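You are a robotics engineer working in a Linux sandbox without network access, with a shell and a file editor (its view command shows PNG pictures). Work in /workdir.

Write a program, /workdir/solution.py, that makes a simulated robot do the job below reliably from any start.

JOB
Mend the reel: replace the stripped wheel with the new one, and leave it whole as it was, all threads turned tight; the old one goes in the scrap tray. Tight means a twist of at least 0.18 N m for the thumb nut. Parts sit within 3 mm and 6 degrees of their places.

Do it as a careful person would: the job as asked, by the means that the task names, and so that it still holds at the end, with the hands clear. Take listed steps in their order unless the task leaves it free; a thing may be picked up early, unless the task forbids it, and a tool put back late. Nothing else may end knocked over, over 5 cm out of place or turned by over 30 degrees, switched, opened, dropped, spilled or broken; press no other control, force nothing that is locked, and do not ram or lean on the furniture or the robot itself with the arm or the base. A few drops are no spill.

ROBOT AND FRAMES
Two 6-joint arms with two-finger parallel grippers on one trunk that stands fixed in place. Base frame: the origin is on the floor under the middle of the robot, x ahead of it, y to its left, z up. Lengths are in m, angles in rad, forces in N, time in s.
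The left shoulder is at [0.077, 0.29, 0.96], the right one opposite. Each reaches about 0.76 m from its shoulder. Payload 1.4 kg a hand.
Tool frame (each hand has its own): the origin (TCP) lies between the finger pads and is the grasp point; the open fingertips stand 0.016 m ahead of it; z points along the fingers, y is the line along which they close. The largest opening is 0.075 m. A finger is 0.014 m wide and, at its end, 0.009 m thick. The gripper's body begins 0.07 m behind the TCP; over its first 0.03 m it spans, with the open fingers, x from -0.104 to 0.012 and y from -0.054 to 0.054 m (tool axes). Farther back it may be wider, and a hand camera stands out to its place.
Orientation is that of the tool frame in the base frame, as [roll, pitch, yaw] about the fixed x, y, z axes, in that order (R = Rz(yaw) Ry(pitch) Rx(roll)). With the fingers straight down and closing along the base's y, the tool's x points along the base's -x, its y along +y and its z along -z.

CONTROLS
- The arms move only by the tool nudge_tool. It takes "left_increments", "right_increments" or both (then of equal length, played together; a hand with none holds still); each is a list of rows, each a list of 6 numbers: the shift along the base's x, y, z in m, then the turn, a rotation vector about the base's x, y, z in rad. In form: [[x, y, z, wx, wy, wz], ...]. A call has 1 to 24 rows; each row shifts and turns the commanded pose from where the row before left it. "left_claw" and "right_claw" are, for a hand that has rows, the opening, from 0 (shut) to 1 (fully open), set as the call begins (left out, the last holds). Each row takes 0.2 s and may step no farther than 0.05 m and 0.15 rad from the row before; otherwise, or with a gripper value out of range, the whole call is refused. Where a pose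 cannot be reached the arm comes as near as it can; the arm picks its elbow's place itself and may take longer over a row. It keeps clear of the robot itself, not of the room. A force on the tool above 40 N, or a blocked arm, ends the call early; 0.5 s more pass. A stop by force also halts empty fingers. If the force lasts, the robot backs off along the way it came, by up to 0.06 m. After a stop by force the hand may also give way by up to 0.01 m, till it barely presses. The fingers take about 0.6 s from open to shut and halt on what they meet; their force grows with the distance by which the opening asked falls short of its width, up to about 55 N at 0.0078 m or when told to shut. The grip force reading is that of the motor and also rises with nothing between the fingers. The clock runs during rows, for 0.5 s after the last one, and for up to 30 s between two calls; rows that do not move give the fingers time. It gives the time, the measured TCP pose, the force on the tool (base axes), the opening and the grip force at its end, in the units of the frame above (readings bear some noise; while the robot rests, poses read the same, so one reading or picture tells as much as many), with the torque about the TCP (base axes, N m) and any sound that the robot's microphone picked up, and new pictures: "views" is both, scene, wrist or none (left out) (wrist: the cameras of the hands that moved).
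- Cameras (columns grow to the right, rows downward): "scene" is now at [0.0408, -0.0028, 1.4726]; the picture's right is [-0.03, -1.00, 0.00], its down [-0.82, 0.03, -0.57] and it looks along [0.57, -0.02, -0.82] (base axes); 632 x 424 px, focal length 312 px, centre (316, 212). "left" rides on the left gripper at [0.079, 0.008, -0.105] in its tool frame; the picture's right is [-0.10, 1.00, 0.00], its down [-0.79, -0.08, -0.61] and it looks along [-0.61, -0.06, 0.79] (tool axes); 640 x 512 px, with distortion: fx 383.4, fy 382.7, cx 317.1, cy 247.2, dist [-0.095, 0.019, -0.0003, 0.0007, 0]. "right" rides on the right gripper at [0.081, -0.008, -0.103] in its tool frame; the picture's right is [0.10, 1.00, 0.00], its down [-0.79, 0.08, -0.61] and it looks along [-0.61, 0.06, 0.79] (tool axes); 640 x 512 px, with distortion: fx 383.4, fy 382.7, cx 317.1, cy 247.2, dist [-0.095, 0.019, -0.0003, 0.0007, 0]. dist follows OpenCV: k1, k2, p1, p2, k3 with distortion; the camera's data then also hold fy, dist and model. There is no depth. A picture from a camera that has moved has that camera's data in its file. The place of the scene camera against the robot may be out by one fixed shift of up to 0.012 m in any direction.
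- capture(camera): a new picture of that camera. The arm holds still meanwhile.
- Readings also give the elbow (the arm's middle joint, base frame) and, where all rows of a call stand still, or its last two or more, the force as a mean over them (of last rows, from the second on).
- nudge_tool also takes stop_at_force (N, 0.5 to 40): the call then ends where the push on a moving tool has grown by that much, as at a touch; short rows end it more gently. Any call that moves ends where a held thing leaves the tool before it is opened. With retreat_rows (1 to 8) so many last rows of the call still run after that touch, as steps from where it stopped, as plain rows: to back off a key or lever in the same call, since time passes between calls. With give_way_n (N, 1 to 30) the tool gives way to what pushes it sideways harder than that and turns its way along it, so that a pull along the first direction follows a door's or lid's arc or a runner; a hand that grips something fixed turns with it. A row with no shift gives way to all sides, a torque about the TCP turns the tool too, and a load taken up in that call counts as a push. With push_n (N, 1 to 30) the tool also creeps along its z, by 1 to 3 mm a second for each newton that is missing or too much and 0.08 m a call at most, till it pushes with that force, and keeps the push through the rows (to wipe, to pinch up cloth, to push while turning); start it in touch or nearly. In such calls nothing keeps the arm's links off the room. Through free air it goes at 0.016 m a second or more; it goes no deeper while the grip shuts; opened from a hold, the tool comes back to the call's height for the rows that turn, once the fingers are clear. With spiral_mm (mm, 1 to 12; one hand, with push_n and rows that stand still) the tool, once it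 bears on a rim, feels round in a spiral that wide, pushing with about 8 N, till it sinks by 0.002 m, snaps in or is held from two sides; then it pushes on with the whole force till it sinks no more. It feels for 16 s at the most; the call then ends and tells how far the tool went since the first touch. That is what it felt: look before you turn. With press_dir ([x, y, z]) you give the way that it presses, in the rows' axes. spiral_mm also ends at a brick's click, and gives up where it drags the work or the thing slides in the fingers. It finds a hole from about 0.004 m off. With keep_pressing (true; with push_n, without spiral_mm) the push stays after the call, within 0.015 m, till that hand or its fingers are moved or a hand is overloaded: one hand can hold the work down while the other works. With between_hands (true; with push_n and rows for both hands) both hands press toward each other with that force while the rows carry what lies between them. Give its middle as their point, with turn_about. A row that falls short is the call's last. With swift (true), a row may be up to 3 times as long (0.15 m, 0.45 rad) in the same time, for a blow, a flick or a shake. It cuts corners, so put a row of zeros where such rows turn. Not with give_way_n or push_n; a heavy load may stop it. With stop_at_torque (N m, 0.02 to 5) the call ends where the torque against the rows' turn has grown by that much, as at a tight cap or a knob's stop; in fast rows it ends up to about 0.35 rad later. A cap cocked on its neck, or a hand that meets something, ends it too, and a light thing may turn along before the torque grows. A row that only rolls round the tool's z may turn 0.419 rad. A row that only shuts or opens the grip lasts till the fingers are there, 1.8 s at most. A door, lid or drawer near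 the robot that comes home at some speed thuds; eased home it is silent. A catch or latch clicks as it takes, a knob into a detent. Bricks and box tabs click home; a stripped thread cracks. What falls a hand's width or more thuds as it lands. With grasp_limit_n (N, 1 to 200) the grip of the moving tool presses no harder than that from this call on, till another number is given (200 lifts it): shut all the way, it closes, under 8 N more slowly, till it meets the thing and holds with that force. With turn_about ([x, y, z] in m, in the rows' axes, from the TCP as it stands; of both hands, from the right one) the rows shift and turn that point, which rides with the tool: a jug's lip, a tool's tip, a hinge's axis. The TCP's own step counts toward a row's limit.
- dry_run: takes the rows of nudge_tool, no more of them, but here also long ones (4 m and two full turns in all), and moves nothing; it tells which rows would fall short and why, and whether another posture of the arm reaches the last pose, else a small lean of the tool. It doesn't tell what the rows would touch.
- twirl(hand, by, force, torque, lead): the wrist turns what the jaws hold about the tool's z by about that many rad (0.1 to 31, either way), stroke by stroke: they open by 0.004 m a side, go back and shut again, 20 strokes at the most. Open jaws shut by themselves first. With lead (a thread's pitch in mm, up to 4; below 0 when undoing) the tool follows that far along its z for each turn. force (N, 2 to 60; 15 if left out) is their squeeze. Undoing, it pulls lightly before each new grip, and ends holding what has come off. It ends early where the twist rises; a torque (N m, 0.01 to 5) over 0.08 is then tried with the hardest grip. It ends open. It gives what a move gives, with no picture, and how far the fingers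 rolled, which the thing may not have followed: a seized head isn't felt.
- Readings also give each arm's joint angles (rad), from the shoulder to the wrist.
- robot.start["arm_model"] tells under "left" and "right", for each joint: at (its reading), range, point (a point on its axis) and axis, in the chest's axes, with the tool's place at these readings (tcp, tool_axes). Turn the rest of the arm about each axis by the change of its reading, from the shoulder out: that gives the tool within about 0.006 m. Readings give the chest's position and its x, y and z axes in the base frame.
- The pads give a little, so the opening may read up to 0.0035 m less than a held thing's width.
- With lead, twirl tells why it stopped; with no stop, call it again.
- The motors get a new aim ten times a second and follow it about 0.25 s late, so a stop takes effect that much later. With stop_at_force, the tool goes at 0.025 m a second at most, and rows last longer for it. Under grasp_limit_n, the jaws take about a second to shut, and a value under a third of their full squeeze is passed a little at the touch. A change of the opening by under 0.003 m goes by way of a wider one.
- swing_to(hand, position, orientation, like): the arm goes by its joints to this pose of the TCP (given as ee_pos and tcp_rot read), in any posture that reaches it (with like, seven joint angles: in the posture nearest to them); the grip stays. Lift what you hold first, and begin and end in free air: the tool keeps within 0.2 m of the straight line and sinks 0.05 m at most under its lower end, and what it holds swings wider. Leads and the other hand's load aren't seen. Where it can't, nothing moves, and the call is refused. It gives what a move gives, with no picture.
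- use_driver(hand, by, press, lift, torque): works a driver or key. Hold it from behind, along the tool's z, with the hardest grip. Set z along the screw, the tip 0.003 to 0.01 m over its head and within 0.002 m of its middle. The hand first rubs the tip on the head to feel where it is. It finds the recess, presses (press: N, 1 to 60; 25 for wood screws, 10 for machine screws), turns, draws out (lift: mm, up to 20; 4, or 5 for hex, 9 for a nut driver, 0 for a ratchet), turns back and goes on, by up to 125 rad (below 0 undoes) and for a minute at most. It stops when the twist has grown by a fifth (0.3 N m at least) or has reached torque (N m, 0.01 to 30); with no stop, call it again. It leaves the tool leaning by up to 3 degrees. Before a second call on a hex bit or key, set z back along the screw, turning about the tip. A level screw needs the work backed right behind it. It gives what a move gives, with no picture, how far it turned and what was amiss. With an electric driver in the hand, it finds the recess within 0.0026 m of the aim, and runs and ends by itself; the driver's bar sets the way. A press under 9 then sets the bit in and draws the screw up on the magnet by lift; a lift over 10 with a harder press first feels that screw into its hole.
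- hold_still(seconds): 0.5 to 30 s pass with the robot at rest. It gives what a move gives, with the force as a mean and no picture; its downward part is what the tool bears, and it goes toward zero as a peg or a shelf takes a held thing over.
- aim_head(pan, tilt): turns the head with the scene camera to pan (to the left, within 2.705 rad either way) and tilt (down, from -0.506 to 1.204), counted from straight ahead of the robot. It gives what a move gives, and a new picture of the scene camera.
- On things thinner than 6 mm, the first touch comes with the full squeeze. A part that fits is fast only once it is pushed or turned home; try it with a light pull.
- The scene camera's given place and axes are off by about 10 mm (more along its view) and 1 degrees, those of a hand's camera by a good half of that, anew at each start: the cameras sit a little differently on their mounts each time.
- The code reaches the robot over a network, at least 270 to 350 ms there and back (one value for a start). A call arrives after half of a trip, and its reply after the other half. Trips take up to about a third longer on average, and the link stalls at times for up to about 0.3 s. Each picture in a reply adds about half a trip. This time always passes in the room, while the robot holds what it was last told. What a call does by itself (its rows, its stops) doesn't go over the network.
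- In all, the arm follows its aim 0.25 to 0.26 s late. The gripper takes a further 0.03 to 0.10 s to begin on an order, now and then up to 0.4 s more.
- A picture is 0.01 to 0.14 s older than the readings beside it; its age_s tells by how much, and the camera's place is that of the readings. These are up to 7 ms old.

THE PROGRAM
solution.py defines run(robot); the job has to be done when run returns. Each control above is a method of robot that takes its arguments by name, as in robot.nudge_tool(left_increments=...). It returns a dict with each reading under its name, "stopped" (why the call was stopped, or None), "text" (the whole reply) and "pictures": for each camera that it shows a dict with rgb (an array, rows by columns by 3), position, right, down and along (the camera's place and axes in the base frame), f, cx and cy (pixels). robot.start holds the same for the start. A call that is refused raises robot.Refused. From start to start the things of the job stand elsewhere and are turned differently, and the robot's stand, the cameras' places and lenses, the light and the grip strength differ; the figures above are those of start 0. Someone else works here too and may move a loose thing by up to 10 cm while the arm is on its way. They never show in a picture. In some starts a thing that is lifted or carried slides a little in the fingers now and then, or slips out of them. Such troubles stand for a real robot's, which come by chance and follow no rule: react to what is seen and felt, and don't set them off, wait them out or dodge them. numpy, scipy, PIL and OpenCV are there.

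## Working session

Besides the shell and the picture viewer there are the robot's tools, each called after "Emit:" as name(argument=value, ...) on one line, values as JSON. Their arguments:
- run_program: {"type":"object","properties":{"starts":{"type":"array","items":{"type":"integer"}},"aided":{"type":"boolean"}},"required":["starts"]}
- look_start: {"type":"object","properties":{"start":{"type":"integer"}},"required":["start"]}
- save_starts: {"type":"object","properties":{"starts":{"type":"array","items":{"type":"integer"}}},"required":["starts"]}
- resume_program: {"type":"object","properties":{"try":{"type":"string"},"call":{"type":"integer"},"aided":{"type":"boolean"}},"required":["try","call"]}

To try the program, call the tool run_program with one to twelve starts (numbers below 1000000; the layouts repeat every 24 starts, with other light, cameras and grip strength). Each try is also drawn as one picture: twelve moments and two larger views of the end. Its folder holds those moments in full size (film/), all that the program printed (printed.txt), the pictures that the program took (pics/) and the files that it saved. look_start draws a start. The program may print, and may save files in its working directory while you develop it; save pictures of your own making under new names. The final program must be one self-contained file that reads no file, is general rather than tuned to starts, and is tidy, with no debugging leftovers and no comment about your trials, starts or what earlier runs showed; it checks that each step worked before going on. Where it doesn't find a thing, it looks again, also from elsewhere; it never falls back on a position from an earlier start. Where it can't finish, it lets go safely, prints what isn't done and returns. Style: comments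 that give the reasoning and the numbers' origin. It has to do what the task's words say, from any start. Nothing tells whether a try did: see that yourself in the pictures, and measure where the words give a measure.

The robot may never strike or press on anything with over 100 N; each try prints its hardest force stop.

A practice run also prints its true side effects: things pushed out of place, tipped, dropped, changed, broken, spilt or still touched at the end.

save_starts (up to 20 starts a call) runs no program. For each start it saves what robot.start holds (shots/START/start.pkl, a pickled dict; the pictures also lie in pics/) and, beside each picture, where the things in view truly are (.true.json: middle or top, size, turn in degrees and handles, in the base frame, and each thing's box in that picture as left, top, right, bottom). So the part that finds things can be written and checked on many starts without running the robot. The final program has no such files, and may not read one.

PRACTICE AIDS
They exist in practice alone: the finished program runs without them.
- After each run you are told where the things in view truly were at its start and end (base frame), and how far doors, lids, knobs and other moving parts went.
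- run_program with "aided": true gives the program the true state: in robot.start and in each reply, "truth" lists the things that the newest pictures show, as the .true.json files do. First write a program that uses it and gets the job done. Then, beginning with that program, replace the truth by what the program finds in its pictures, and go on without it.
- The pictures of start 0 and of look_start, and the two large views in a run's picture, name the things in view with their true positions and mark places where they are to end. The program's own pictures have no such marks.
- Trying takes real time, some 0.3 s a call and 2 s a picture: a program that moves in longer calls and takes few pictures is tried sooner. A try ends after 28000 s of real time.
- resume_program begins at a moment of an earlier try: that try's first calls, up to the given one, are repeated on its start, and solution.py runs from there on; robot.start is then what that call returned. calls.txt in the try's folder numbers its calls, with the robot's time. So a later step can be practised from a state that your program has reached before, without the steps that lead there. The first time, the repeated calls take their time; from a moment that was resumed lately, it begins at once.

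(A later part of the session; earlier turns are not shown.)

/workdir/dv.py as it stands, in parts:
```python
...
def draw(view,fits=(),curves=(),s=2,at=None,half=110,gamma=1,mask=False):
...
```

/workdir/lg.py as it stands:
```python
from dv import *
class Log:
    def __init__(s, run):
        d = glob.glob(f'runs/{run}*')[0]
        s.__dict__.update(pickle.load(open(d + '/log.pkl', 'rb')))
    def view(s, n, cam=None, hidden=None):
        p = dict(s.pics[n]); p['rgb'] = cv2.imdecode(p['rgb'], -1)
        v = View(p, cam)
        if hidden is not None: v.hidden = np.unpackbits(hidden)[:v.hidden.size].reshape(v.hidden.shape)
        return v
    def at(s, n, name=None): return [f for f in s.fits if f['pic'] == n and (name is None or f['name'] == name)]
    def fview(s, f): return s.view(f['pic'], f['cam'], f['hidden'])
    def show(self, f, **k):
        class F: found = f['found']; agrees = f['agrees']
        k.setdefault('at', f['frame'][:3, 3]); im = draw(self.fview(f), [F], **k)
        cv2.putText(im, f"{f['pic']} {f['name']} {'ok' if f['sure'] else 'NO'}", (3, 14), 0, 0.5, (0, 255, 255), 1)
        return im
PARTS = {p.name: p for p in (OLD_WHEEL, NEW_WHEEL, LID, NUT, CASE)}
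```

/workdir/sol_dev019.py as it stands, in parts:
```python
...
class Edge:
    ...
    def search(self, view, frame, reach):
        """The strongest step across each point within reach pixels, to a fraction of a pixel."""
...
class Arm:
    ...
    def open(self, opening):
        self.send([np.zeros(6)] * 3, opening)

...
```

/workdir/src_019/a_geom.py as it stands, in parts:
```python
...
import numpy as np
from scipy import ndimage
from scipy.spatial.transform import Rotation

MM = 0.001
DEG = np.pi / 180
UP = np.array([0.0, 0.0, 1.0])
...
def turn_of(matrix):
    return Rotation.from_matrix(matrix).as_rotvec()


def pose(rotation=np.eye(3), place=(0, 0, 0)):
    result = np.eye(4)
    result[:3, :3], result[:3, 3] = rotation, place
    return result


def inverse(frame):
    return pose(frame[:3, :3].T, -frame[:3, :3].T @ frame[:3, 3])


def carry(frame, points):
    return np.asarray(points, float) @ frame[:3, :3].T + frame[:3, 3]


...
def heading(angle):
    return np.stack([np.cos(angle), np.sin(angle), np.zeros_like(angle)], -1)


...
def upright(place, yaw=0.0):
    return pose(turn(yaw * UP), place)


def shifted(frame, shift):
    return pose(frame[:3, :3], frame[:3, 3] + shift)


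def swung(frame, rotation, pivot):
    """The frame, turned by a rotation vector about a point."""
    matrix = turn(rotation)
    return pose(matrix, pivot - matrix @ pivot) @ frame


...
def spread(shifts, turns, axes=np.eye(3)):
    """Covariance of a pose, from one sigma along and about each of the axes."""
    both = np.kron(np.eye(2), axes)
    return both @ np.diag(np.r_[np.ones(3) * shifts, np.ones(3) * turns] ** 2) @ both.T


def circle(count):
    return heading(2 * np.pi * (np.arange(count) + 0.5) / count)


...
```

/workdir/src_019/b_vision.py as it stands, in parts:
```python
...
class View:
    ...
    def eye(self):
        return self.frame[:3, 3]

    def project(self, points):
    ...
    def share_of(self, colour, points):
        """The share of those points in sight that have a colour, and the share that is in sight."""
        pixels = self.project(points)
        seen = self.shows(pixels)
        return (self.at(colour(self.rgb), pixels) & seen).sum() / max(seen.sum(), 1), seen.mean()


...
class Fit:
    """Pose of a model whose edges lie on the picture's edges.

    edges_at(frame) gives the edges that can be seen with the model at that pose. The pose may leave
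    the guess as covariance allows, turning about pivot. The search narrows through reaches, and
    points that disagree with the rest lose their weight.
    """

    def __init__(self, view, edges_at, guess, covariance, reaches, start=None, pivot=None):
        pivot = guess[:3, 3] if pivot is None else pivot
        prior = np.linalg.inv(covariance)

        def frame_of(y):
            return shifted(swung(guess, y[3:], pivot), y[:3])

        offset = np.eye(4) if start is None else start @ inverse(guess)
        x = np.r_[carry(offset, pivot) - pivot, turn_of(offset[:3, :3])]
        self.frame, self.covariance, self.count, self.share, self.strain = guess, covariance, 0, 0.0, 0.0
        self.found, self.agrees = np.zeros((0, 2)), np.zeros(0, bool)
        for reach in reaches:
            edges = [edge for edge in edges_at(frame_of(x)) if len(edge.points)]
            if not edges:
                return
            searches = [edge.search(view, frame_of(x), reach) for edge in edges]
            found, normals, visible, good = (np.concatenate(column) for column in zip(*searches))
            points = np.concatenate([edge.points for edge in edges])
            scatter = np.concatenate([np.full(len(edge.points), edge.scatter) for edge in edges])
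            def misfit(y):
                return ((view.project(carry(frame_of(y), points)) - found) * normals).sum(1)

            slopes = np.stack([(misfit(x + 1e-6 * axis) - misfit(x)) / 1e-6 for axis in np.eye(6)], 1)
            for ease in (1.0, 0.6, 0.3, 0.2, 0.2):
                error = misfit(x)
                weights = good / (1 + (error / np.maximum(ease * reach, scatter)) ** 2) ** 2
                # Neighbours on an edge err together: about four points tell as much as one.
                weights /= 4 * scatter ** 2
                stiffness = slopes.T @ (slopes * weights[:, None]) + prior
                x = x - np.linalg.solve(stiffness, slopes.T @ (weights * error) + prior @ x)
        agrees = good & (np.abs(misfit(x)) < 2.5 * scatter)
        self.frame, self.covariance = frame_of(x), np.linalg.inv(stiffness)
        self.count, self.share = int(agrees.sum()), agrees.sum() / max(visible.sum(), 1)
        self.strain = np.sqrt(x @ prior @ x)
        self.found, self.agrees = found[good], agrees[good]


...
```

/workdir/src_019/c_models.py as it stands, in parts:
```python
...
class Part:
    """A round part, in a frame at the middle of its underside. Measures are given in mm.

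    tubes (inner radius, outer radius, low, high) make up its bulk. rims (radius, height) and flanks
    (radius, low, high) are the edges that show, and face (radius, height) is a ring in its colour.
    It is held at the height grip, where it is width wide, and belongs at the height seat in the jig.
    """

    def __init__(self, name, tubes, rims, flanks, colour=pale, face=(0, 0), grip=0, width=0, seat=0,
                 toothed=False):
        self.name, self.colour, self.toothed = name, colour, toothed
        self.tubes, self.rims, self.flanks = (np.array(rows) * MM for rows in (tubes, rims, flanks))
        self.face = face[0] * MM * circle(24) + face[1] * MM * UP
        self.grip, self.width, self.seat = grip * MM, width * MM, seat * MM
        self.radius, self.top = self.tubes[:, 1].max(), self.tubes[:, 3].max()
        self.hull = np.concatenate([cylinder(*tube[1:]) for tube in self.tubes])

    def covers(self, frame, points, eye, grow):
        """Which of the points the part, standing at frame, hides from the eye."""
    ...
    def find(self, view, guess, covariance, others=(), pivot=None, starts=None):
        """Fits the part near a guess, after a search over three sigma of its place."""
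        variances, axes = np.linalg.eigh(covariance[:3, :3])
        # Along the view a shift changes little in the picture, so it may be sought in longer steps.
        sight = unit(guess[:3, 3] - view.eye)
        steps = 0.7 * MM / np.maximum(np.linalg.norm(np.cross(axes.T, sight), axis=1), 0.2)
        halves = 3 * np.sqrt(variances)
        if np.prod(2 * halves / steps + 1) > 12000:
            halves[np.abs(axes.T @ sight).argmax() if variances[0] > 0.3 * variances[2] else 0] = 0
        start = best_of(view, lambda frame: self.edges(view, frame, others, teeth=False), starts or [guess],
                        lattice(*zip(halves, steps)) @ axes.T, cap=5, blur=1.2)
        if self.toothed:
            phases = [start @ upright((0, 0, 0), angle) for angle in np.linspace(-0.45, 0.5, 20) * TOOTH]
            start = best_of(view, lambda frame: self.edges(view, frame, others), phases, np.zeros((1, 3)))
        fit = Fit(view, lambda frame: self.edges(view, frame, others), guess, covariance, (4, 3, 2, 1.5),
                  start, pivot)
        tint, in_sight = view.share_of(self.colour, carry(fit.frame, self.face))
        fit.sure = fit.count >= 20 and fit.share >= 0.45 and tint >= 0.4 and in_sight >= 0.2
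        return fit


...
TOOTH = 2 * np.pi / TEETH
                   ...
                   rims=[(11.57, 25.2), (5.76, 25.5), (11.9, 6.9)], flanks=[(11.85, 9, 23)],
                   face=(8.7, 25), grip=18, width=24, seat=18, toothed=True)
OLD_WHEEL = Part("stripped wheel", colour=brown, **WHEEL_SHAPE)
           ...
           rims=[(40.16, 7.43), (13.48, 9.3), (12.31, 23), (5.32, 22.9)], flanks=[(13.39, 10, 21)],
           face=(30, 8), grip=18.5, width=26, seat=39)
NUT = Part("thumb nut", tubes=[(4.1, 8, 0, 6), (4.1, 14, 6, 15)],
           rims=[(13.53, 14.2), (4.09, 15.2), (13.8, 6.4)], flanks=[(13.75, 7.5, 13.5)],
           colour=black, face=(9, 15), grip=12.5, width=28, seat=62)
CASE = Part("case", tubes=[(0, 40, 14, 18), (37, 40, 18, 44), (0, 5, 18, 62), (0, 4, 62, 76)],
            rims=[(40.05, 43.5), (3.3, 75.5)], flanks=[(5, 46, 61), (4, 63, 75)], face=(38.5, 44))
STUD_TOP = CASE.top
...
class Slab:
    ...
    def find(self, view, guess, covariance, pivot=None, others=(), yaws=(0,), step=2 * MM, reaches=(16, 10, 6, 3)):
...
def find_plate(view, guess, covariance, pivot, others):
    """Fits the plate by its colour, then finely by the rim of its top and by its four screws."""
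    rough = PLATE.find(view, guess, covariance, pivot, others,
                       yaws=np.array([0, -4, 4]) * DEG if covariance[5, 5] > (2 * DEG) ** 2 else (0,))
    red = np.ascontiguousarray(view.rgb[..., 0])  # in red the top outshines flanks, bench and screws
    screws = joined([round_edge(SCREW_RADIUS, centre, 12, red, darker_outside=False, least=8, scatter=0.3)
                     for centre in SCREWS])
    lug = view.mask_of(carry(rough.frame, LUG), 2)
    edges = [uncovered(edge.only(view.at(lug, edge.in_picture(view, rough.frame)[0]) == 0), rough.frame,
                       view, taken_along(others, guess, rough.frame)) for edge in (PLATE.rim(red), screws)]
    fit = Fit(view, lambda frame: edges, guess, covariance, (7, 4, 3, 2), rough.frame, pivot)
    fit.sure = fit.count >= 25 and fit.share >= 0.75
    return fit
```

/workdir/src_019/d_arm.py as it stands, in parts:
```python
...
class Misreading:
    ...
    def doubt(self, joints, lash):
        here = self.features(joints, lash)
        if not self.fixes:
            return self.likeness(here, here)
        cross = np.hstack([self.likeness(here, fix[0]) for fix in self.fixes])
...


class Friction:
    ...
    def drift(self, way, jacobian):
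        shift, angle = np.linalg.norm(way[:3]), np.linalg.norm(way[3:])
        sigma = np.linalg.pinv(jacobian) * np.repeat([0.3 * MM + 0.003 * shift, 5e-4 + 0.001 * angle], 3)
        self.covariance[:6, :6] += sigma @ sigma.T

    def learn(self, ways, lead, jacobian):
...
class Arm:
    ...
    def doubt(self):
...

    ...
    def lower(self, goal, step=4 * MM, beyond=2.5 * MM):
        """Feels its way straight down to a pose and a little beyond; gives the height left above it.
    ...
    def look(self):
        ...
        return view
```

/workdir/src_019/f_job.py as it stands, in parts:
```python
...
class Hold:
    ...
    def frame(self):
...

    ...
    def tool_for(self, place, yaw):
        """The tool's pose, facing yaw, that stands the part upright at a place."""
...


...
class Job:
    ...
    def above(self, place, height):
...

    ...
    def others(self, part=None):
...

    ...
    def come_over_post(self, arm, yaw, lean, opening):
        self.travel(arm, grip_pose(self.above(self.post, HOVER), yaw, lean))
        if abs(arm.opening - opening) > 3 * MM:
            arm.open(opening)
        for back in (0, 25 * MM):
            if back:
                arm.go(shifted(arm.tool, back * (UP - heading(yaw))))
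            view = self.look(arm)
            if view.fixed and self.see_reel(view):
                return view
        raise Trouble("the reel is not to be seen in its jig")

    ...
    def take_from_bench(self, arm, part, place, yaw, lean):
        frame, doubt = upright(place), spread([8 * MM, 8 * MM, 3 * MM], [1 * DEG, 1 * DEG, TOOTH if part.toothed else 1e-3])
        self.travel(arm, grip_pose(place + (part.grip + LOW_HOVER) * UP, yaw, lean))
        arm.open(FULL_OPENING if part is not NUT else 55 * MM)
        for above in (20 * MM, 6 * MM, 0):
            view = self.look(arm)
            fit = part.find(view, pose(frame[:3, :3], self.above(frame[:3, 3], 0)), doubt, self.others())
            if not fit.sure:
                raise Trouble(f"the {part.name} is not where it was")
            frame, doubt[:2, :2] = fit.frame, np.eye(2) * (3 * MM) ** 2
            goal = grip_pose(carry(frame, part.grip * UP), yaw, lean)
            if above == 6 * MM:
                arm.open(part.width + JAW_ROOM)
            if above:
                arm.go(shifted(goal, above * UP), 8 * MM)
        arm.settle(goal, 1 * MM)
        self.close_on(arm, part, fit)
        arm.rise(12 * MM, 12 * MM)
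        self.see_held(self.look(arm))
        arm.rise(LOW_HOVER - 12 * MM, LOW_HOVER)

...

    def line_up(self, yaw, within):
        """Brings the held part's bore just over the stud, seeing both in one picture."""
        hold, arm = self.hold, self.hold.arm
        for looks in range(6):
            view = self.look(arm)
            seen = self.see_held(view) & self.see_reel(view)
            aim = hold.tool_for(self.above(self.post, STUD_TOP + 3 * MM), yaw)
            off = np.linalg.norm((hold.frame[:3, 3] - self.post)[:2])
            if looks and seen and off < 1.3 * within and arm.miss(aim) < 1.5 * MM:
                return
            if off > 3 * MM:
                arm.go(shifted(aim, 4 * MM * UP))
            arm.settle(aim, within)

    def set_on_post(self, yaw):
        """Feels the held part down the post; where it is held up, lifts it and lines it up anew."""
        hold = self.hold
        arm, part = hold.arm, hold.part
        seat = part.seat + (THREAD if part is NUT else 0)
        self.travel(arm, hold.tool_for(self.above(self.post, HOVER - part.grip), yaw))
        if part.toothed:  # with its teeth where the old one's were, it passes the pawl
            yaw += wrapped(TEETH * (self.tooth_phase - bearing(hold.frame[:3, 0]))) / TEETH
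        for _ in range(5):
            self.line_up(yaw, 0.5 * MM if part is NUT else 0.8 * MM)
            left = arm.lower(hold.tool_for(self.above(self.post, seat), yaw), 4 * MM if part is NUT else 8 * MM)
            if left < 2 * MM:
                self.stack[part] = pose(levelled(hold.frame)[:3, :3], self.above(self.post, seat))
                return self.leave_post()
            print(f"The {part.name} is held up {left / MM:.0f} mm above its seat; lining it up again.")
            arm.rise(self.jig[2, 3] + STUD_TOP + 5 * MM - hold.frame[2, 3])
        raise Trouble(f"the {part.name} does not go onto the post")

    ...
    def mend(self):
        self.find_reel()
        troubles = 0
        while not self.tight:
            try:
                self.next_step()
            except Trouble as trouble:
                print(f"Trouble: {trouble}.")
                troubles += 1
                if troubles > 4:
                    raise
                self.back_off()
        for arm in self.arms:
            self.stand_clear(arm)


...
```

```bash
cd /workdir && cut -c1-260 runs/020_start0/printed.txt | sed 's/"left joints allow[^"]*",\?//' | grep -v "^  up" | head -70
```

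```text
start 911.8 [490.   36.  827.9] [-178.7   12.1  148.1] F [4.1, -2.9, 3.4] w 0.0263 None []
    {'reel lid': ([490.0, 29.0, 790.0], 0), 'thumb nut': ([490.0, 29.0, 817.0], 0)}
spiral 929.5 [488.3  33.5 825.7] [-179.8   14.6  148.9] F [2.7, 0.8, 5.9] w 0.026 None [ 'the left tool went since the first touch: [0.0003, -0.0003, -0.0011]']
    {'reel lid': ([491.0, 29.0, 791.0], 0), 'thumb nut': ([490.0, 29.0, 817.0], 0)}
still 931.1 [488.2  33.4 825.7] [-179.8   14.6  148.9] F [3.3, 0.8, 6.8] w 0.026 None []
over [3. 0.] 951.0 [491.7  33.8 847. ] [-179.    11.3  148.8] F [2.9, -2.4, 0.2] w 0.0258 None []
    {'reel lid': ([492.0, 26.0, 810.0], 2), 'thumb nut': ([491.0, 27.0, 836.0], 2)}
spiral 957.9 [490.5  34.3 833. ] [-179.    13.2  148.8] F [0.5, -0.9, 0.4] w 0.0258 stopped in row 4 (left hand): it sank and bears again, or is held from two sides; the commanded pose is now the measured one ["left joints allow a turn about the tool's z of: [
    {'reel lid': ([495.0, 25.0, 797.0], 11), 'thumb nut': ([491.0, 28.0, 823.0], 11)}
still 959.6 [490.6  34.3 832.9] [-179.    13.2  148.8] F [0.8, -0.7, 0.2] w 0.0258 None []
over [-2.2  2. ] 969.2 [485.5  35.9 840.3] [-179.    11.8  148.7] F [4.5, -2.5, -1.7] w 0.0258 None []
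    {'reel lid': ([490.0, 28.0, 804.0], 9), 'thumb nut': ([486.0, 31.0, 830.0], 9)}
spiral 988.1 [482.6  36.4 830.1] [179.2  15.  148.4] F [-7.2, 6.0, 4.5] w 0.026 None [ 'the left tool went since the first touch: [-0.0014, 0.001, -0.0009]']
    {'reel lid': ([488.0, 31.0, 796.0], 8), 'thumb nut': ([485.0, 32.0, 822.0], 8)}
still 989.8 [482.6  36.4 830.1] [179.2  15.  148.5] F [-6.5, 5.2, 5.4] w 0.026 None []
over [ 0.3 -3. ] 1005.8 [488.4  29.9 839.4] [-179.4   13.1  148.9] F [-0.9, -0.3, -0.5] w 0.026 None []
    {'reel lid': ([491.0, 21.0, 804.0], 6), 'thumb nut': ([488.0, 23.0, 830.0], 6)}
spiral 1016.3 [496.7  21.6 834. ] [-179.    16.   148.5] F [6.7, -2.7, 8.1] w 0.026 None [ 'the left tool went since the first touch: [0.0084, -0.0059, 0.0003]']
    {'reel lid': ([502.0, 13.0, 800.0], 9), 'thumb nut': ([498.0, 16.0, 826.0], 9)}
still 1018.0 [496.6  21.6 833.9] [-179.    16.   148.5] F [4.7, -2.1, 7.1] w 0.026 None []
over [1.8 2.4] 1028.8 [489.8  35.6 832.9] [-178.5   14.2  148.8] F [6.1, -5.4, 2.1] w 0.026 None []
    {'reel lid': ([492.0, 25.0, 798.0], 9), 'thumb nut': ([489.0, 27.0, 824.0], 9)}
spiral 1046.7 [486.6  32.4 830.9] [-179.6   15.5  148.4] F [6.3, -1.9, 7.9] w 0.026 None [ 'the left tool went since the first touch: [-0.0006, -0.0006, -0.0007]']
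    {'reel lid': ([493.0, 25.0, 797.0], 11), 'thumb nut': ([489.0, 27.0, 823.0], 11)}
still 1048.3 [486.5  32.3 830.8] [-179.6   15.4  148.4] F [5.6, -1.8, 6.3] w 0.026 None []
over [-3.  -0.5] 1062.8 [485.3  32.2 844.7] [-179.5   12.9  148.5] F [-3.2, 1.3, -1.1] w 0.026 None []
    {'reel lid': ([488.0, 23.0, 809.0], 8), 'thumb nut': ([485.0, 25.0, 835.0], 8)}
spiral 1082.0 [484.6  32.8 830.4] [-179.6   19.8  148.3] F [-5.8, 2.7, 3.1] w 0.026 None [ 'the left tool went since the first touch: [-0.0031, 0.0008, -0.0001]']
    {'reel lid': ([490.0, 21.0, 799.0], 14), 'thumb nut': ([486.0, 24.0, 824.0], 14)}
still 1083.7 [484.4  32.9 830.5] [-179.5   19.7  148.3] F [-2.8, 1.1, 3.8] w 0.026 None []
over [ 2.5 -1.6] 1101.7 [490.4  32.5 837.7] [-179.6   12.6  148.6] F [-4.4, 3.0, -1.5] w 0.026 None []
    {'reel lid': ([492.0, 25.0, 802.0], 7), 'thumb nut': ([490.0, 26.0, 829.0], 7)}
spiral 1120.4 [490.7  29.3 830.8] [-179.9   17.2  148.4] F [8.8, -5.1, 5.9] w 0.026 None [ 'the left tool went since the first touch: [-0.0015, -0.0007, -0.0021]']
    {'reel lid': ([497.0, 20.0, 798.0], 12), 'thumb nut': ([492.0, 23.0, 824.0], 13)}
still 1122.1 [490.8  29.7 830.6] [-179.9   17.3  148.4] F [4.8, -2.7, 5.7] w 0.026 None []
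over [-0.8  2.9] 1135.3 [487.2  36.3 842.6] [-179.5   12.9  148.6] F [-6.2, 3.6, -1.8] w 0.026 None []
    {'reel lid': ([489.0, 28.0, 808.0], 8), 'thumb nut': ([486.0, 29.0, 834.0], 8)}
spiral 1154.2 [491.5  36.4 830.3] [-178.3   14.9  148.3] F [-7.5, 4.4, 5.4] w 0.026 None [ 'the left tool went since the first touch: [0.0014, 0.0009, -0.0011]']
    {'reel lid': ([494.0, 26.0, 797.0], 9), 'thumb nut': ([491.0, 29.0, 823.0], 9)}
still 1155.8 [491.6  36.4 830.3] [-178.3   14.9  148.3] F [-6.6, 4.1, 4.8] w 0.026 None []
over [-1.4 -2.7] 1170.3 [486.6  30.6 839.4] [-178.7   12.8  147.8] F [2.7, -1.4, 1.1] w 0.026 None []
    {'reel lid': ([488.0, 22.0, 805.0], 7), 'thumb nut': ([486.0, 24.0, 831.0], 7)}
spiral 1176.8 [488.4  32.1 832.2] [-179.3   13.6  147.9] F [0.4, 0.4, 0.2] w 0.026 stopped in row 4 (left hand): it sank and bears again, or is held from two sides; the commanded pose is now the measured one ["left joints allow a turn about the tool's z of: [2
    {'reel lid': ([491.0, 24.0, 798.0], 8), 'thumb nut': ([488.0, 26.0, 824.0], 8)}
still 1178.5 [488.4  32.  832.2] [-179.3   13.6  147.9] F [-0.5, -0.5, -0.9] w 0.026 None []
over [2.8 1. ] 1185.7 [491.   34.7 845.4] [-179.4   13.1  148.1] F [1.3, -1.2, -0.5] w 0.026 None []
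    {'reel lid': ([493.0, 25.0, 811.0], 8), 'thumb nut': ([490.0, 27.0, 837.0], 8)}
spiral 1205.0 [488.2  33.9 829.2] [179.6  17.7 148. ] F [-4.7, 3.3, 3.5] w 0.026 None [ 'the left tool went since the first touch: [-0.0017, 0.0002, -0.0014]']
    {'reel lid': ([493.0, 25.0, 797.0], 11), 'thumb nut': ([489.0, 28.0, 823.0], 11)}
still 1206.7 [488.1  33.6 829.2] [179.6  17.7 148. ] F [-5.2, 3.9, 3.3] w 0.026 None []
over [-2.8  1.1] 1218.7 [484.8  34.5 839.7] [-179.8   13.2  148. ] F [-6.2, 3.8, -1.8] w 0.026 None []
    {'reel lid': ([487.0, 28.0, 805.0], 7), 'thumb nut': ([485.0, 29.0, 832.0], 7)}
```

```bash
cd /workdir && cp sol_dev019.py solution.py && cat > t18.py <<'EOF'
from lg import *
import sys,re
for run in sys.argv[1:]:
    txt=open(glob.glob(f'runs/{run}*')[0]+'/printed.txt').read().split('\n')
    print('==',run)
    ctx=None
    for i,l in enumerate(txt):
        m=re.search(r'\] (take_from_bench|set_on_bench|set_in_tray|set_on_post|take_from_post|unscrew|screw_down|move)(.*)',l)
        if m: ctx=m.group(1); print(l[:110]) if ctx in('take_from_bench',) else None
        if ctx=='take_from_bench' and (' fit ' in l): print('     ',l[14:170])
        if ctx in('set_on_bench',) and 'lower ->' in l: print('   bench contact',l[14:], [x for x in txt[i-12:i] if ' fit ' in x][-1][18:40])
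EOF
python t18.py 018_start5 019_start0 019_start7 019_start11 019_start2 | cut -c1-170
```

```text
== 018_start5
   bench contact   lower -> 0.001 fit thumb nut      ok 
   bench contact   lower -> 0.001 fit lid            ok 
[ 232  564.0] take_from_bench right new wheel [ 397. -299.  754.] 0.003 0.262
          fit new wheel      ok  n105 sh0.82 st0.8 at[  -4.42 -149.78    1.35] tilt[-0.29 -0.08] d[ 0.35 -3.07  1.35]  T[ 386. -320.  752.] y152 t0
          fit new wheel      ok  n112 sh0.89 st0.5 at[  -4.12 -149.77    0.87] tilt[-0.66 -0.26] d[0.31 0.01 0.87]  T[ 386. -320.  752.] y152 t0
          fit new wheel      ok  n100 sh0.83 st0.3 at[  -3.71 -149.59    0.37] tilt[-0.61 -0.06] d[0.4  0.19 0.37]  T[ 386. -320.  752.] y152 t0
          fit new wheel      ok  n66 sh0.78 st0.5 at[  -2.68 -149.94   12.8 ] tilt[-0.45 -0.35] d[-0.   -0.01 -0.18]  T[ 387. -320.  765.] y152 t0
[ 274  648.8] take_from_bench right lid [328. -16. 754.] 0.815 0.262
          fit lid            ok  n132 sh0.86 st0.4 at[-75.71 137.91   0.78] tilt[ 0.28 -0.1 ] d[-1.35  0.99  0.78]  T[315. -32. 751.] y-64 t0
          fit lid            ok  n136 sh0.89 st0.3 at[-75.71 137.92   0.87] tilt[ 0.31 -0.24] d[0.   0.01 0.87]  T[315. -32. 751.] y-64 t0
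          fit lid            ok  n120 sh0.85 st0.2 at[-75.5  138.     0.61] tilt[ 0.26 -0.22] d[0.21 0.08 0.61]  T[315. -32. 751.] y-64 t0
          fit lid            ok  n108 sh0.97 st1.2 at[-76.65 137.73  13.21] tilt[ 0.3  -0.09] d[0.15 0.11 0.6 ]  T[314. -32. 764.] y-64 t0
[ 321  740.1] take_from_bench right thumb nut [403. -31. 754.] 0.666 0.262
          fit thumb nut      ok  n64 sh0.84 st0.5 at[ -1.5  125.04   0.28] tilt[-0.07  0.01] d[-2.46  3.08  0.28]  T[389. -45. 747.] y-120 t0
          fit thumb nut      ok  n59 sh0.78 st0.9 at[ -2.24 124.13   1.62] tilt[-0.59  0.43] d[-0.73 -0.92  1.62]  T[389. -45. 747.] y-120 t0
          fit thumb nut      ok  n54 sh0.71 st0.4 at[ -1.89 124.43   1.13] tilt[-0.57  0.36] d[0.34 0.31 1.13]  T[389. -45. 747.] y-120 t0
          fit thumb nut      ok  n43 sh0.86 st1.5 at[ -2.61 124.4   12.5 ] tilt[-0.28  0.04] d[0.54 0.25 0.57]  T[389. -45. 759.] y-120 t0
== 019_start0
   bench contact   lower -> -0.001 fit thumb nut      ok 
   bench contact   lower -> -0.001 fit lid            ok 
[ 332  702.4] take_from_bench right new wheel [ 541. -181.  741.] 0.242 0.349
          fit new wheel      ok  n106 sh0.84 st0.9 at[  60.11 -207.42   -0.63] tilt[-0.75 -0.09] d[ 3.24  0.21 -0.63]  T[ 548. -180.  752.] y139 t0
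          fit new wheel      ok  n105 sh0.83 st0.4 at[  60.15 -207.26   -0.61] tilt[-1.04 -0.28] d[ 0.03  0.16 -0.61]  T[ 548. -180.  752.] y139 t0
          fit new wheel      ok  n111 sh0.90 st0.6 at[  60.69 -207.32   -1.09] tilt[-1.41 -0.17] d[ 0.54 -0.06 -1.09]  T[ 548. -180.  752.] y139 t0
          fit new wheel      NO  n83 sh0.93 st0.7 at[  59.01 -207.78    3.79] tilt[-0.63 -0.32] d[ 0.27 -0.11  0.12]  T[ 546. -181.  756.] y139 t1
          fit new wheel      NO  n83 sh0.93 st0.5 at[  59.1  -207.72    3.71] tilt[-0.6  -0.31] d[ 0.36 -0.05  0.03] WIDE T[ 546. -181.  756.] y139 t1
[ 374  783.8] take_from_bench left lid [413. 163. 741.] -0.370 0.262
          fit lid            ok  n121 sh0.80 st0.3 at[-71.74 137.67  -0.21] tilt[-0.25  0.03] d[-0.03  1.04 -0.21]  T[419. 169. 751.] y-78 t0
          fit lid            ok  n118 sh0.78 st0.1 at[-71.56 137.51  -0.03] tilt[-0.26 -0.03] d[ 0.19 -0.17 -0.03]  T[419. 169. 751.] y-78 t0
          fit lid            ok  n119 sh0.83 st0.2 at[-71.42 137.54   0.01] tilt[-0.37 -0.16] d[0.14 0.03 0.01]  T[419. 169. 751.] y-78 t0
          fit lid            ok  n97 sh0.84 st0.9 at[-69.51 136.58  11.79] tilt[-0.65  0.13] d[0.46 0.02 0.09]  T[421. 168. 763.] y-78 t1
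[ 411  855.5] take_from_bench left thumb nut [490. 153. 741.] -0.330 0.262
          fit thumb nut      ok  n57 sh0.74 st0.7 at[ -0.62 125.83   0.02] tilt[-0.11 -0.03] d[-5.83 -0.43  0.02]  T[491. 156. 747.] y-86 t0
          fit thumb nut      ok  n64 sh0.83 st0.8 at[ -1.33 125.96   1.16] tilt[-0.62  0.28] d[-0.71  0.13  1.16]  T[491. 156. 747.] y-86 t0
          fit thumb nut      ok  n59 sh0.77 st0.8 at[ -1.2  126.3    1.23] tilt[-1.16  0.59] d[0.13 0.34 1.23]  T[491. 156. 747.] y-86 t0
          fit thumb nut      ok  n40 sh0.82 st1.0 at[ -0.14 126.03  11.1 ] tilt[-0.74  0.44] d[0.46 0.12 0.01]  T[492. 156. 758.] y-86 t0
   bench contact   lower -> 0.001 fit thumb nut      ok 
[ 515 1022.9] take_from_bench left thumb nut [432. 151. 741.] -0.382 0.262
          fit thumb nut      ok  n57 sh0.75 st0.9 at[-58.89 125.42   1.06] tilt[-0.12  0.14] d[-5.96  0.98  1.06]  T[433. 156. 747.] y-90 t0
          fit thumb nut      ok  n62 sh0.82 st0.6 at[-59.18 125.07   1.44] tilt[-0.35  0.44] d[-0.29 -0.34  1.44]  T[433. 156. 747.] y-90 t0
          fit thumb nut      ok  n64 sh0.84 st0.4 at[-58.92 125.29   1.25] tilt[-0.3   0.53] d[0.26 0.22 1.25]  T[433. 156. 747.] y-90 t0
          fit thumb nut      ok  n39 sh0.78 st0.7 at[-57.91 124.99  12.72] tilt[0.14 0.25] d[ 0.18  0.06 -0.14]  T[434. 155. 759.] y-90 t0
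== 019_start7
   bench contact   lower -> 0.000 fit thumb nut      ok 
   bench contact   lower -> -0.001 fit lid            ok 
[ 182  451.5] take_from_bench right new wheel [ 598. -308.  763.] -0.015 0.262
          fit new wheel      ok  n103 sh0.82 st1.3 at[ 106.37 -208.87    0.82] tilt[-0.6   0.44] d[ 2.3  -6.6   0.82]  T[ 595. -327.  752.] y-149 t0
          fit new wheel      ok  n106 sh0.85 st0.4 at[ 106.55 -209.1     0.31] tilt[-0.93  0.29] d[ 0.18 -0.23  0.31]  T[ 595. -327.  752.] y-149 t0
          fit new wheel      ok  n100 sh0.85 st0.2 at[ 106.59 -208.93    0.06] tilt[-1.07  0.11] d[0.04 0.17 0.06]  T[ 595. -327.  752.] y-149 t0
          fit new wheel      NO  n72 sh0.87 st2.6 at[ 104.68 -209.24    9.76] tilt[-0.3  -0.25] d[ 0.88 -0.07  0.86]  T[ 594. -328.  762.] y-149 t0
          fit new wheel      NO  n66 sh0.80 st0.7 at[ 104.39 -209.21    9.86] tilt[ 0.47 -0.16] d[ 0.59 -0.04  0.96] WIDE T[ 594. -328.  762.] y-149 t0
[ 219  527.0] take_from_bench right lid [ 497. -265.  763.] 0.081 0.262
          fit lid            ok  n132 sh0.86 st0.4 at[   2.91 -161.35    0.1 ] tilt[0.11 0.06] d[ 0.25 -2.61  0.1 ]  T[ 492. -281.  751.] y-108 t0
          fit lid            ok  n128 sh0.84 st0.1 at[   2.89 -161.6    -0.  ] tilt[0.07 0.09] d[-0.02 -0.25 -0.  ]  T[ 492. -281.  751.] y-108 t0
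          fit lid            ok  n128 sh0.89 st0.2 at[   2.77 -161.41   -0.13] tilt[-0.01 -0.01] d[-0.11  0.19 -0.13]  T[ 492. -281.  751.] y-108 t0
          fit lid            ok  n106 sh0.92 st0.1 at[   1.51 -161.46   11.6 ] tilt[0.36 0.04] d[-0.03 -0.05  0.01]  T[ 491. -281.  763.] y-108 t0
[ 254  596.5] take_from_bench right thumb nut [467.  18. 763.] 0.664 0.262
          fit thumb nut      ok  n65 sh0.84 st1.1 at[-34.58 125.26   1.71] tilt[ 0.06 -0.27] d[-7.21  1.31  1.71]  T[457.   6. 747.] y135 t0
          fit thumb nut      ok  n63 sh0.83 st0.6 at[-34.34 125.17   1.46] tilt[-0.09 -0.5 ] d[ 0.24 -0.09  1.46]  T[457.   6. 747.] y135 t0
          fit thumb nut      ok  n57 sh0.75 st0.7 at[-34.92 124.63   1.82] tilt[-0.36 -0.46] d[-0.59 -0.54  1.82]  T[457.   6. 747.] y135 t0
          fit thumb nut      ok  n44 sh0.88 st0.6 at[-35.06 124.78  10.81] tilt[-0.22 -0.38] d[ 0.31  0.01 -0.05]  T[457.   6. 756.] y135 t0
== 019_start11
   bench contact   lower -> -0.001 fit thumb nut      ok 
   bench contact   lower -> -0.001 fit lid            ok 
[ 187  456.6] take_from_bench right new wheel [ 533. -129.  759.] 0.347 0.262
          fit new wheel      ok  n98 sh0.78 st0.7 at[  86.92 -102.89    0.87] tilt[-0.47 -0.29] d[ 1.05 -1.37  0.87]  T[ 526. -145.  752.] y-78 t0
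          fit new wheel      ok  n98 sh0.79 st0.4 at[  86.66 -103.27    0.95] tilt[-0.61 -0.26] d[-0.26 -0.37  0.95]  T[ 526. -145.  752.] y-78 t0
          fit new wheel      ok  n95 sh0.79 st0.5 at[  87.19 -102.71    0.19] tilt[-0.99 -0.39] d[0.53 0.56 0.19]  T[ 526. -145.  752.] y-78 t0
          fit new wheel      ok  n75 sh0.85 st0.4 at[  86.18 -103.17    7.29] tilt[-0.63 -0.42] d[ 0.18 -0.   -0.05]  T[ 525. -145.  760.] y-78 t0
[ 231  543.7] take_from_bench right lid [ 401. -194.  759.] 0.301 0.262
          fit lid            ok  n133 sh0.88 st0.3 at[ -46.74 -168.58   -0.05] tilt[0.1  0.03] d[-0.28 -1.88 -0.05]  T[ 391. -211.  751.] y-150 t0
          fit lid            ok  n128 sh0.84 st0.0 at[ -46.83 -168.62   -0.03] tilt[0.1  0.02] d[-0.09 -0.03 -0.03]  T[ 391. -211.  751.] y-150 t0
          fit lid            ok  n121 sh0.85 st0.1 at[ -46.83 -168.7     0.01] tilt[ 0.06 -0.02] d[-0.   -0.08  0.01]  T[ 391. -211.  751.] y-150 t0
          fit lid            ok  n104 sh0.90 st0.5 at[ -45.14 -168.71   12.03] tilt[-0.05  0.01] d[ 0.25 -0.09 -0.16]  T[ 393. -211.  764.] y-150 t0
[ 271  620.4] take_from_bench right thumb nut [ 355. -113.  759.] 0.564 0.262
          fit thumb nut      ok  n61 sh0.80 st0.9 at[-96.58 -86.2    1.55] tilt[-0.49 -0.25] d[-4.45 -0.58  1.55]  T[ 342. -128.  747.] y67 t0
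          fit thumb nut      ok  n60 sh0.79 st0.4 at[-96.62 -85.78   0.89] tilt[-0.59 -0.35] d[-0.04  0.42  0.89]  T[ 342. -128.  747.] y67 t0
          fit thumb nut      ok  n55 sh0.72 st0.3 at[-96.04 -85.55   0.2 ] tilt[-0.63 -0.53] d[0.58 0.22 0.2 ]  T[ 342. -128.  747.] y67 t0
          fit thumb nut      ok  n45 sh0.87 st1.0 at[-94.54 -84.53  13.34] tilt[-0.72 -0.94] d[0.39 0.03 0.17]  T[ 344. -127.  761.] y67 t1
== 019_start2
   bench contact   lower -> -0.002 fit thumb nut      ok 
   bench contact   lower -> -0.001 fit lid            ok 
[ 177  448.3] take_from_bench right new wheel [605. -67. 742.] 0.404 0.611
          fit new wheel      ok  n110 sh0.88 st1.4 at[123.58 -84.86   2.41] tilt[-0.67 -0.5 ] d[4.2  4.81 2.41]  T[611. -60. 752.] y-140 t0
          fit new wheel      NO  n116 sh0.92 st0.9 at[124.36 -84.24   2.23] tilt[-0.82 -0.94] d[0.79 0.62 2.23]  T[611. -60. 752.] y-140 t0
[ 187  474.2] take_from_bench right new wheel [605. -67. 742.] 0.404 0.611
          fit new wheel      ok  n112 sh0.89 st1.3 at[123.37 -84.78   2.35] tilt[-0.57 -0.38] d[3.92 4.96 2.35]  T[611. -60. 752.] y-140 t0
          fit new wheel      ok  n109 sh0.87 st1.0 at[124.03 -84.6    2.44] tilt[-0.85 -0.81] d[0.66 0.18 2.44]  T[611. -60. 752.] y-140 t0
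          fit new wheel      NO  n105 sh0.84 st1.1 at[124.96 -86.97   1.97] tilt[-0.82 -0.56] d[ 0.93 -2.37  1.97]  T[611. -60. 752.] y-140 t0
[ 201  506.9] take_from_bench right new wheel [605. -67. 742.] 0.404 0.611
          fit new wheel      ok  n111 sh0.89 st1.4 at[123.71 -84.79   2.41] tilt[-0.56 -0.61] d[4.37 4.78 2.41]  T[611. -60. 752.] y-140 t0
          fit new wheel      ok  n109 sh0.87 st0.8 at[124.51 -84.78   2.21] tilt[-0.75 -0.49] d[0.8  0.01 2.21]  T[611. -60. 752.] y-140 t0
          fit new wheel      NO  n103 sh0.82 st1.0 at[124.85 -86.72   2.3 ] tilt[-0.73 -0.21] d[ 0.34 -1.94  2.3 ]  T[611. -60. 752.] y-140 t0
[ 215  538.6] take_from_bench right new wheel [605. -67. 742.] 0.404 0.611
          fit new wheel      ok  n104 sh0.83 st1.4 at[123.86 -84.68   2.2 ] tilt[-0.78 -0.45] d[4.41 4.88 2.2 ]  T[611. -60. 752.] y-140 t0
          fit new wheel      ok  n111 sh0.88 st0.9 at[124.77 -84.58   2.04] tilt[-1.16 -0.68] d[0.91 0.11 2.04]  T[611. -60. 752.] y-140 t0
          fit new wheel      NO  n102 sh0.81 st0.8 at[124.47 -84.9    2.06] tilt[-0.92 -0.53] d[-0.3  -0.32  2.06]  T[611. -60. 752.] y-140 t0
[ 229  570.5] take_from_bench right new wheel [605. -67. 742.] 0.404 0.611
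          fit new wheel      ok  n107 sh0.85 st1.3 at[123.4  -84.82   2.33] tilt[-0.44 -0.4 ] d[4.06 4.75 2.33]  T[611. -60. 752.] y-140 t0
          fit new wheel      ok  n112 sh0.89 st0.9 at[124.12 -85.03   2.4 ] tilt[-0.64 -0.53] d[ 0.72 -0.21  2.4 ]  T[611. -60. 752.] y-140 t0
          fit new wheel      NO  n102 sh0.83 st1.0 at[125.19 -86.04   2.27] tilt[-1.13 -0.62] d[ 1.08 -1.01  2.27]  T[611. -60. 752.] y-140 t0
```

```bash
cd /workdir && python - <<'EOF'
import re
def sub(path, old, new, count=1):
    s = open(path).read()
    assert s.count(old) >= 1, (path, old)
    assert count != 1 or s.count(old) == 1, (path, old, s.count(old))
    open(path, 'w').write(s.replace(old, new))
B, C, D, F = ('src/b_vision.py', 'src/c_models.py', 'src/d_arm.py', 'src/f_job.py')
sub(B, '''    the guess as covariance allows, turning about pivot. The search narrows through reaches, and
    points that disagree with the rest lose their weight.
    """

    def __init__(self, view, edges_at, guess, covariance, reaches, start=None, pivot=None):
        pivot = guess[:3, 3] if pivot is None else pivot
        prior = np.linalg.inv(covariance)

        def frame_of(y):
            return shifted(swung(guess, y[3:], pivot), y[:3])

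        offset = np.eye(4) if start is None else start @ inverse(guess)
        x = np.r_[carry(offset, pivot) - pivot, turn_of(offset[:3, :3])]
''', '''    the guess as covariance allows, turning about pivot. The search narrows through reaches, and
    points that disagree with the rest lose their weight. Blur makes a thing look larger or smaller
    than it is, by about the share swell; that must not be taken for its distance.
    """

    def __init__(self, view, edges_at, guess, covariance, reaches, start=None, pivot=None, swell=1e-4):
        pivot = guess[:3, 3] if pivot is None else pivot
        prior = np.linalg.inv(block_diag(covariance, swell ** 2))

        def frame_of(y):
            return shifted(swung(guess, y[3:6], pivot), y[:3])

        offset = np.eye(4) if start is None else start @ inverse(guess)
        x = np.r_[carry(offset, pivot) - pivot, turn_of(offset[:3, :3]), 0.0]
''')
sub(B, '''                return ((view.project(carry(frame_of(y), points)) - found) * normals).sum(1)

            slopes = np.stack([(misfit(x + 1e-6 * axis) - misfit(x)) / 1e-6 for axis in np.eye(6)], 1)''',
'''                swollen = points + y[6] * (points - points.mean(0))
                return ((view.project(carry(frame_of(y), swollen)) - found) * normals).sum(1)

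            slopes = np.stack([(misfit(x + 1e-6 * axis) - misfit(x)) / 1e-6 for axis in np.eye(7)], 1)''')
sub(B, 'frame_of(x), np.linalg.inv(stiffness)\n', 'frame_of(x), np.linalg.inv(stiffness)[:6, :6]\n')
sub('src/a_geom.py', 'from scipy import ndimage\n', 'from scipy import ndimage\nfrom scipy.linalg import block_diag\n')
sub(C, "face (radius, height) is a ring in its colour.", "faces (radius, height) are rings in its colour.")
sub(C, "colour=pale, face=(0, 0), grip=0", "faces, colour=pale, grip=0")
sub(C, "        self.face = face[0] * MM * circle(24) + face[1] * MM * UP\n", "        self.skin = np.concatenate([radius * circle(24) + height * UP for radius, height in faces]) * MM\n")
sub(C, '''                  start, pivot)
        tint, in_sight = view.share_of(self.colour, carry(fit.frame, self.face))
        fit.sure = fit.count >= 20 and fit.share >= 0.45 and tint >= 0.4 and in_sight >= 0.2
''', '''                  start, pivot, swell=0.15 * MM / self.radius)
        skin = carry(fit.frame, self.skin)
        for part, place in [(self, fit.frame), *others]:
            skin = skin[~part.covers(place, skin, view.eye, -0.8 * MM)]
        tint, in_sight = view.share_of(self.colour, skin)
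        fit.sure = fit.count >= 20 and fit.share >= 0.45 and tint >= 0.35 and in_sight >= 5
''')
sub(B, '''"""The share of those points in sight that have a colour, and the share that is in sight."""''', '''"""The share of the points in sight that have a colour, and how many are in sight."""''')
sub(B, "/ max(seen.sum(), 1), seen.mean()", "/ max(seen.sum(), 1), seen.sum()")
sub(C, "face=(8.7, 25),", "faces=[(8.7, 25), (11.9, 16), (17, 6.5)],")
sub(C, "face=(30, 8),", "faces=[(30, 8)],")
sub(C, "colour=black, face=(9, 15),", "faces=[(9, 15), (13.8, 10)], colour=black,")
sub(C, "face=(38.5, 44))", "faces=[(38.5, 44)])")
sub(C, "fit.count >= 25 and fit.share >= 0.75", "fit.count >= 20 and fit.share >= 0.75")
EOF
sh build.sh
cat > t19.py <<'EOF'
from lg import *
import sys
rows=[]
for run in sys.argv[1:]:
    L=Log(run)
    for f in L.fits:
        if f['name'] in PARTS:
            p=PARTS[f['name']]; v=L.fview(f); oth=[(PARTS[n],q) for n,q in f['others']]
            skin=carry(f['frame'],p.skin)
            for part,place in [(p,f['frame']),*oth]: skin=skin[~part.covers(place,skin,v.eye,-0.8*MM)]
            t,n=v.share_of(p.colour,skin)
            rows.append((f['name'],run,f['pic'],t,n,f['sure'],int(f['agrees'].sum())))
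for name in PARTS:
    R=[r for r in rows if r[0]==name]
    print(name,len(R),'tint pct',np.percentile([r[3] for r in R],[0,5,25,50]),'n',np.percentile([r[4] for r in R],[0,5,50]),[(r[1][4:],r[2],round(r[3],2),int(r[4]),bool(r[5]),r[6]) for r in R if r[3]<0.55 or r[4]<8][:12])
EOF
python t19.py 018_start5 019_start0 019_start7 019_start11 019_start2
```

```text
stripped wheel 21 tint pct [0.53 0.61 0.92 0.96] n [41. 41. 45.] [('start7', 169, np.float64(0.53), 45, False, 53)]
new wheel 48 tint pct [0.39 0.46 0.76 0.87] n [42. 42. 54.] [('start0', 345, np.float64(0.47), 45, False, 83), ('start0', 345, np.float64(0.45), 44, False, 83), ('start2', 195, np.float64(0.39), 56, False, 105), ('start2', 209, np.float64(0.46), 56, False, 103), ('start2', 223, np.float64(0.46), 56, False, 102), ('start2', 237, np.float64(0.39), 56, False, 102)]
lid 290 tint pct [0.46 0.68 0.84 0.95] n [17. 17. 20.] [('start7', 222, np.float64(0.54), 24, True, 132), ('start7', 224, np.float64(0.46), 24, True, 128)]
thumb nut 237 tint pct [0.65 0.75 0.97 1.  ] n [31. 31. 37.] []
case 46 tint pct [0.76 0.83 1.   1.  ] n [12. 13. 17.] []
```

```bash
cd /workdir && cat > t17.py <<'EOF'
from lg import *
ims=[];ms=[]
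for run,n,name in (('019_start2',237,'new wheel'),('019_start0',345,'new wheel'),('019_start7',224,'lid'),('019_start7',169,'stripped wheel')):
    L=Log(run); f=L.at(n,name)[0]; v=L.fview(f); p=PARTS[name]
    ims.append(L.show(f,s=2,half=90))
    skin=carry(f['frame'],p.skin); skin=skin[~p.covers(f['frame'],skin,v.eye,-0.8*MM)]
    print(v.at(v.rgb,v.project(skin))[::6].astype(int).tolist())
    v.rgb=np.repeat(p.colour(v.rgb)[...,None],3,-1)*255.0
    ms.append(draw(v,s=2,half=90,at=f['frame'][:3,3]))
cv2.imwrite('o.png',np.vstack([np.hstack(ims),np.hstack(ms)]))
EOF
python t17.py
```

```text
[[75, 76, 100], [82, 82, 96], [73, 75, 92], [74, 71, 88], [52, 46, 55], [19, 29, 55], [19, 37, 48], [50, 54, 79], [14, 26, 53], [51, 55, 92]]
[[78, 77, 104], [56, 53, 70], [64, 65, 95], [48, 48, 69], [18, 34, 65], [25, 60, 123], [38, 56, 86], [82, 125, 228], [41, 67, 126], [26, 33, 51]]
[[70, 64, 65], [128, 119, 126], [200, 190, 199], [87, 78, 79]]
[[11, 6, 5], [6, 4, 2], [17, 9, 6], [8, 6, 3], [32, 20, 17], [38, 14, 7], [30, 14, 10], [59, 50, 46], [31, 25, 23], [24, 10, 8]]
```

View /workdir/o.png

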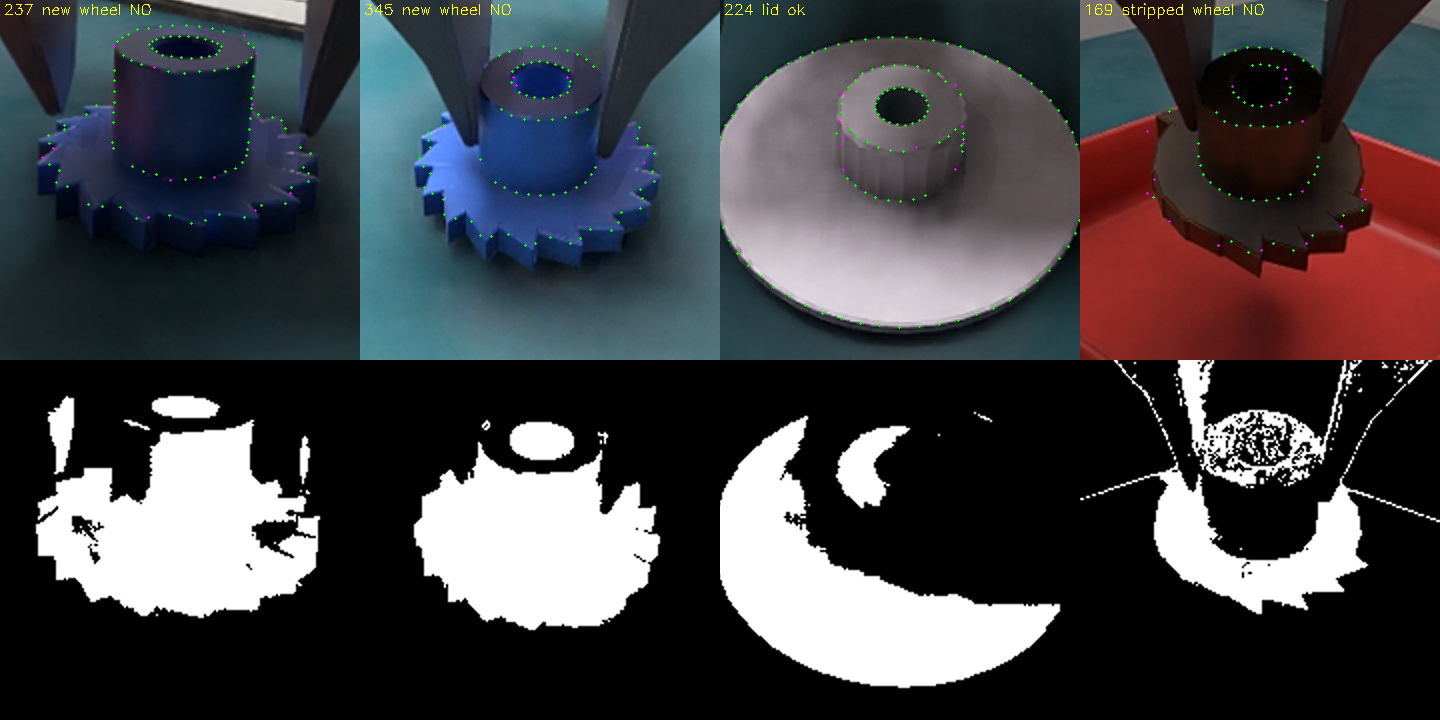

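```bash
cd /workdir && cat > ed.py <<'EOF'
A, B, C, D, E, F = ('src/a_geom.py', 'src/b_vision.py', 'src/c_models.py', 'src/d_arm.py', 'src/e_bench.py', 'src/f_job.py')
def sub(path, old, new):
    s = open(path).read()
    assert s.count(old) == 1, (path, old, s.count(old))
    open(path, 'w').write(s.replace(old, new))
EOF
python - <<'EOF'
from ed import *
sub(C, '''        fit.sure = fit.count >= 20 and fit.share >= 0.45 and tint >= 0.35 and in_sight >= 5
''', '''        # The hand's shadow dulls the colours, so a trace of them does where the outline is beyond doubt.
        least = 0.1 if fit.count >= 45 and fit.share >= 0.7 else 0.35
        fit.sure = fit.count >= 20 and fit.share >= 0.45 and tint >= least and in_sight >= 5
''')
sub(D, '''        self.covariance[:6, :6] += sigma @ sigma.T
''', '''        # Friction grows with the load on a joint, so the play changes with the posture.
        self.covariance += block_diag(sigma @ sigma.T, np.diag((self.play * (0.02 + min(shift, 0.1))) ** 2))
''')
sub(F, '''        frame, doubt = upright(place), spread([8 * MM, 8 * MM, 3 * MM], [1 * DEG, 1 * DEG, TOOTH if part.toothed else 1e-3])
''', '''        frame, doubt = upright(place), spread([8 * MM, 8 * MM, 0], [1 * DEG, 1 * DEG, TOOTH if part.toothed else 1e-3])
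''')
sub(F, '''            view = self.look(arm)
            fit = part.find(view, pose(frame[:3, :3], self.above(frame[:3, 3], 0)), doubt, self.others())
''', '''            view = self.look(arm)
            doubt[2, 2] = arm.doubt[2, 2] + (0.3 * MM) ** 2
            fit = part.find(view, pose(frame[:3, :3], self.above(frame[:3, 3], 0)), doubt, self.others())
''')
sub(F, '''    def line_up(self, yaw, within):''', '''    def line_up(self, yaw, offset, within):''')
sub(F, '''            aim = hold.tool_for(self.above(self.post, STUD_TOP + 3 * MM), yaw)
            off = np.linalg.norm((hold.frame[:3, 3] - self.post)[:2])
''', '''            aim = hold.tool_for(self.above(self.post + offset, STUD_TOP + 3 * MM), yaw)
            off = np.linalg.norm((hold.frame[:3, 3] - self.post - offset)[:2])
''')
sub(F, '''        for _ in range(5):
            self.line_up(yaw, 0.5 * MM if part is NUT else 0.8 * MM)
            left = arm.lower(hold.tool_for(self.above(self.post, seat), yaw), 4 * MM if part is NUT else 8 * MM)
            if left < 2 * MM:
''', '''        # What the camera tells least well is the part's distance, so later tries aim short and long.
        for offset in np.outer([0, 0, -0.7, 0.7, 0, -1.4, 1.4, -0.7, 0.7, 0], heading(yaw)) * MM:
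            self.line_up(yaw, offset, 0.5 * MM if part is NUT else 0.8 * MM)
            left = arm.lower(hold.tool_for(self.above(self.post + offset, seat), yaw), 4 * MM if part is NUT else 8 * MM)
            if left < (3.5 * MM if part is NUT else 2 * MM):
''')
sub(F, "if troubles > 4:", "if troubles > 6:")
EOF
sh build.sh && python -c "import solution"
```

```text
(no output)
```

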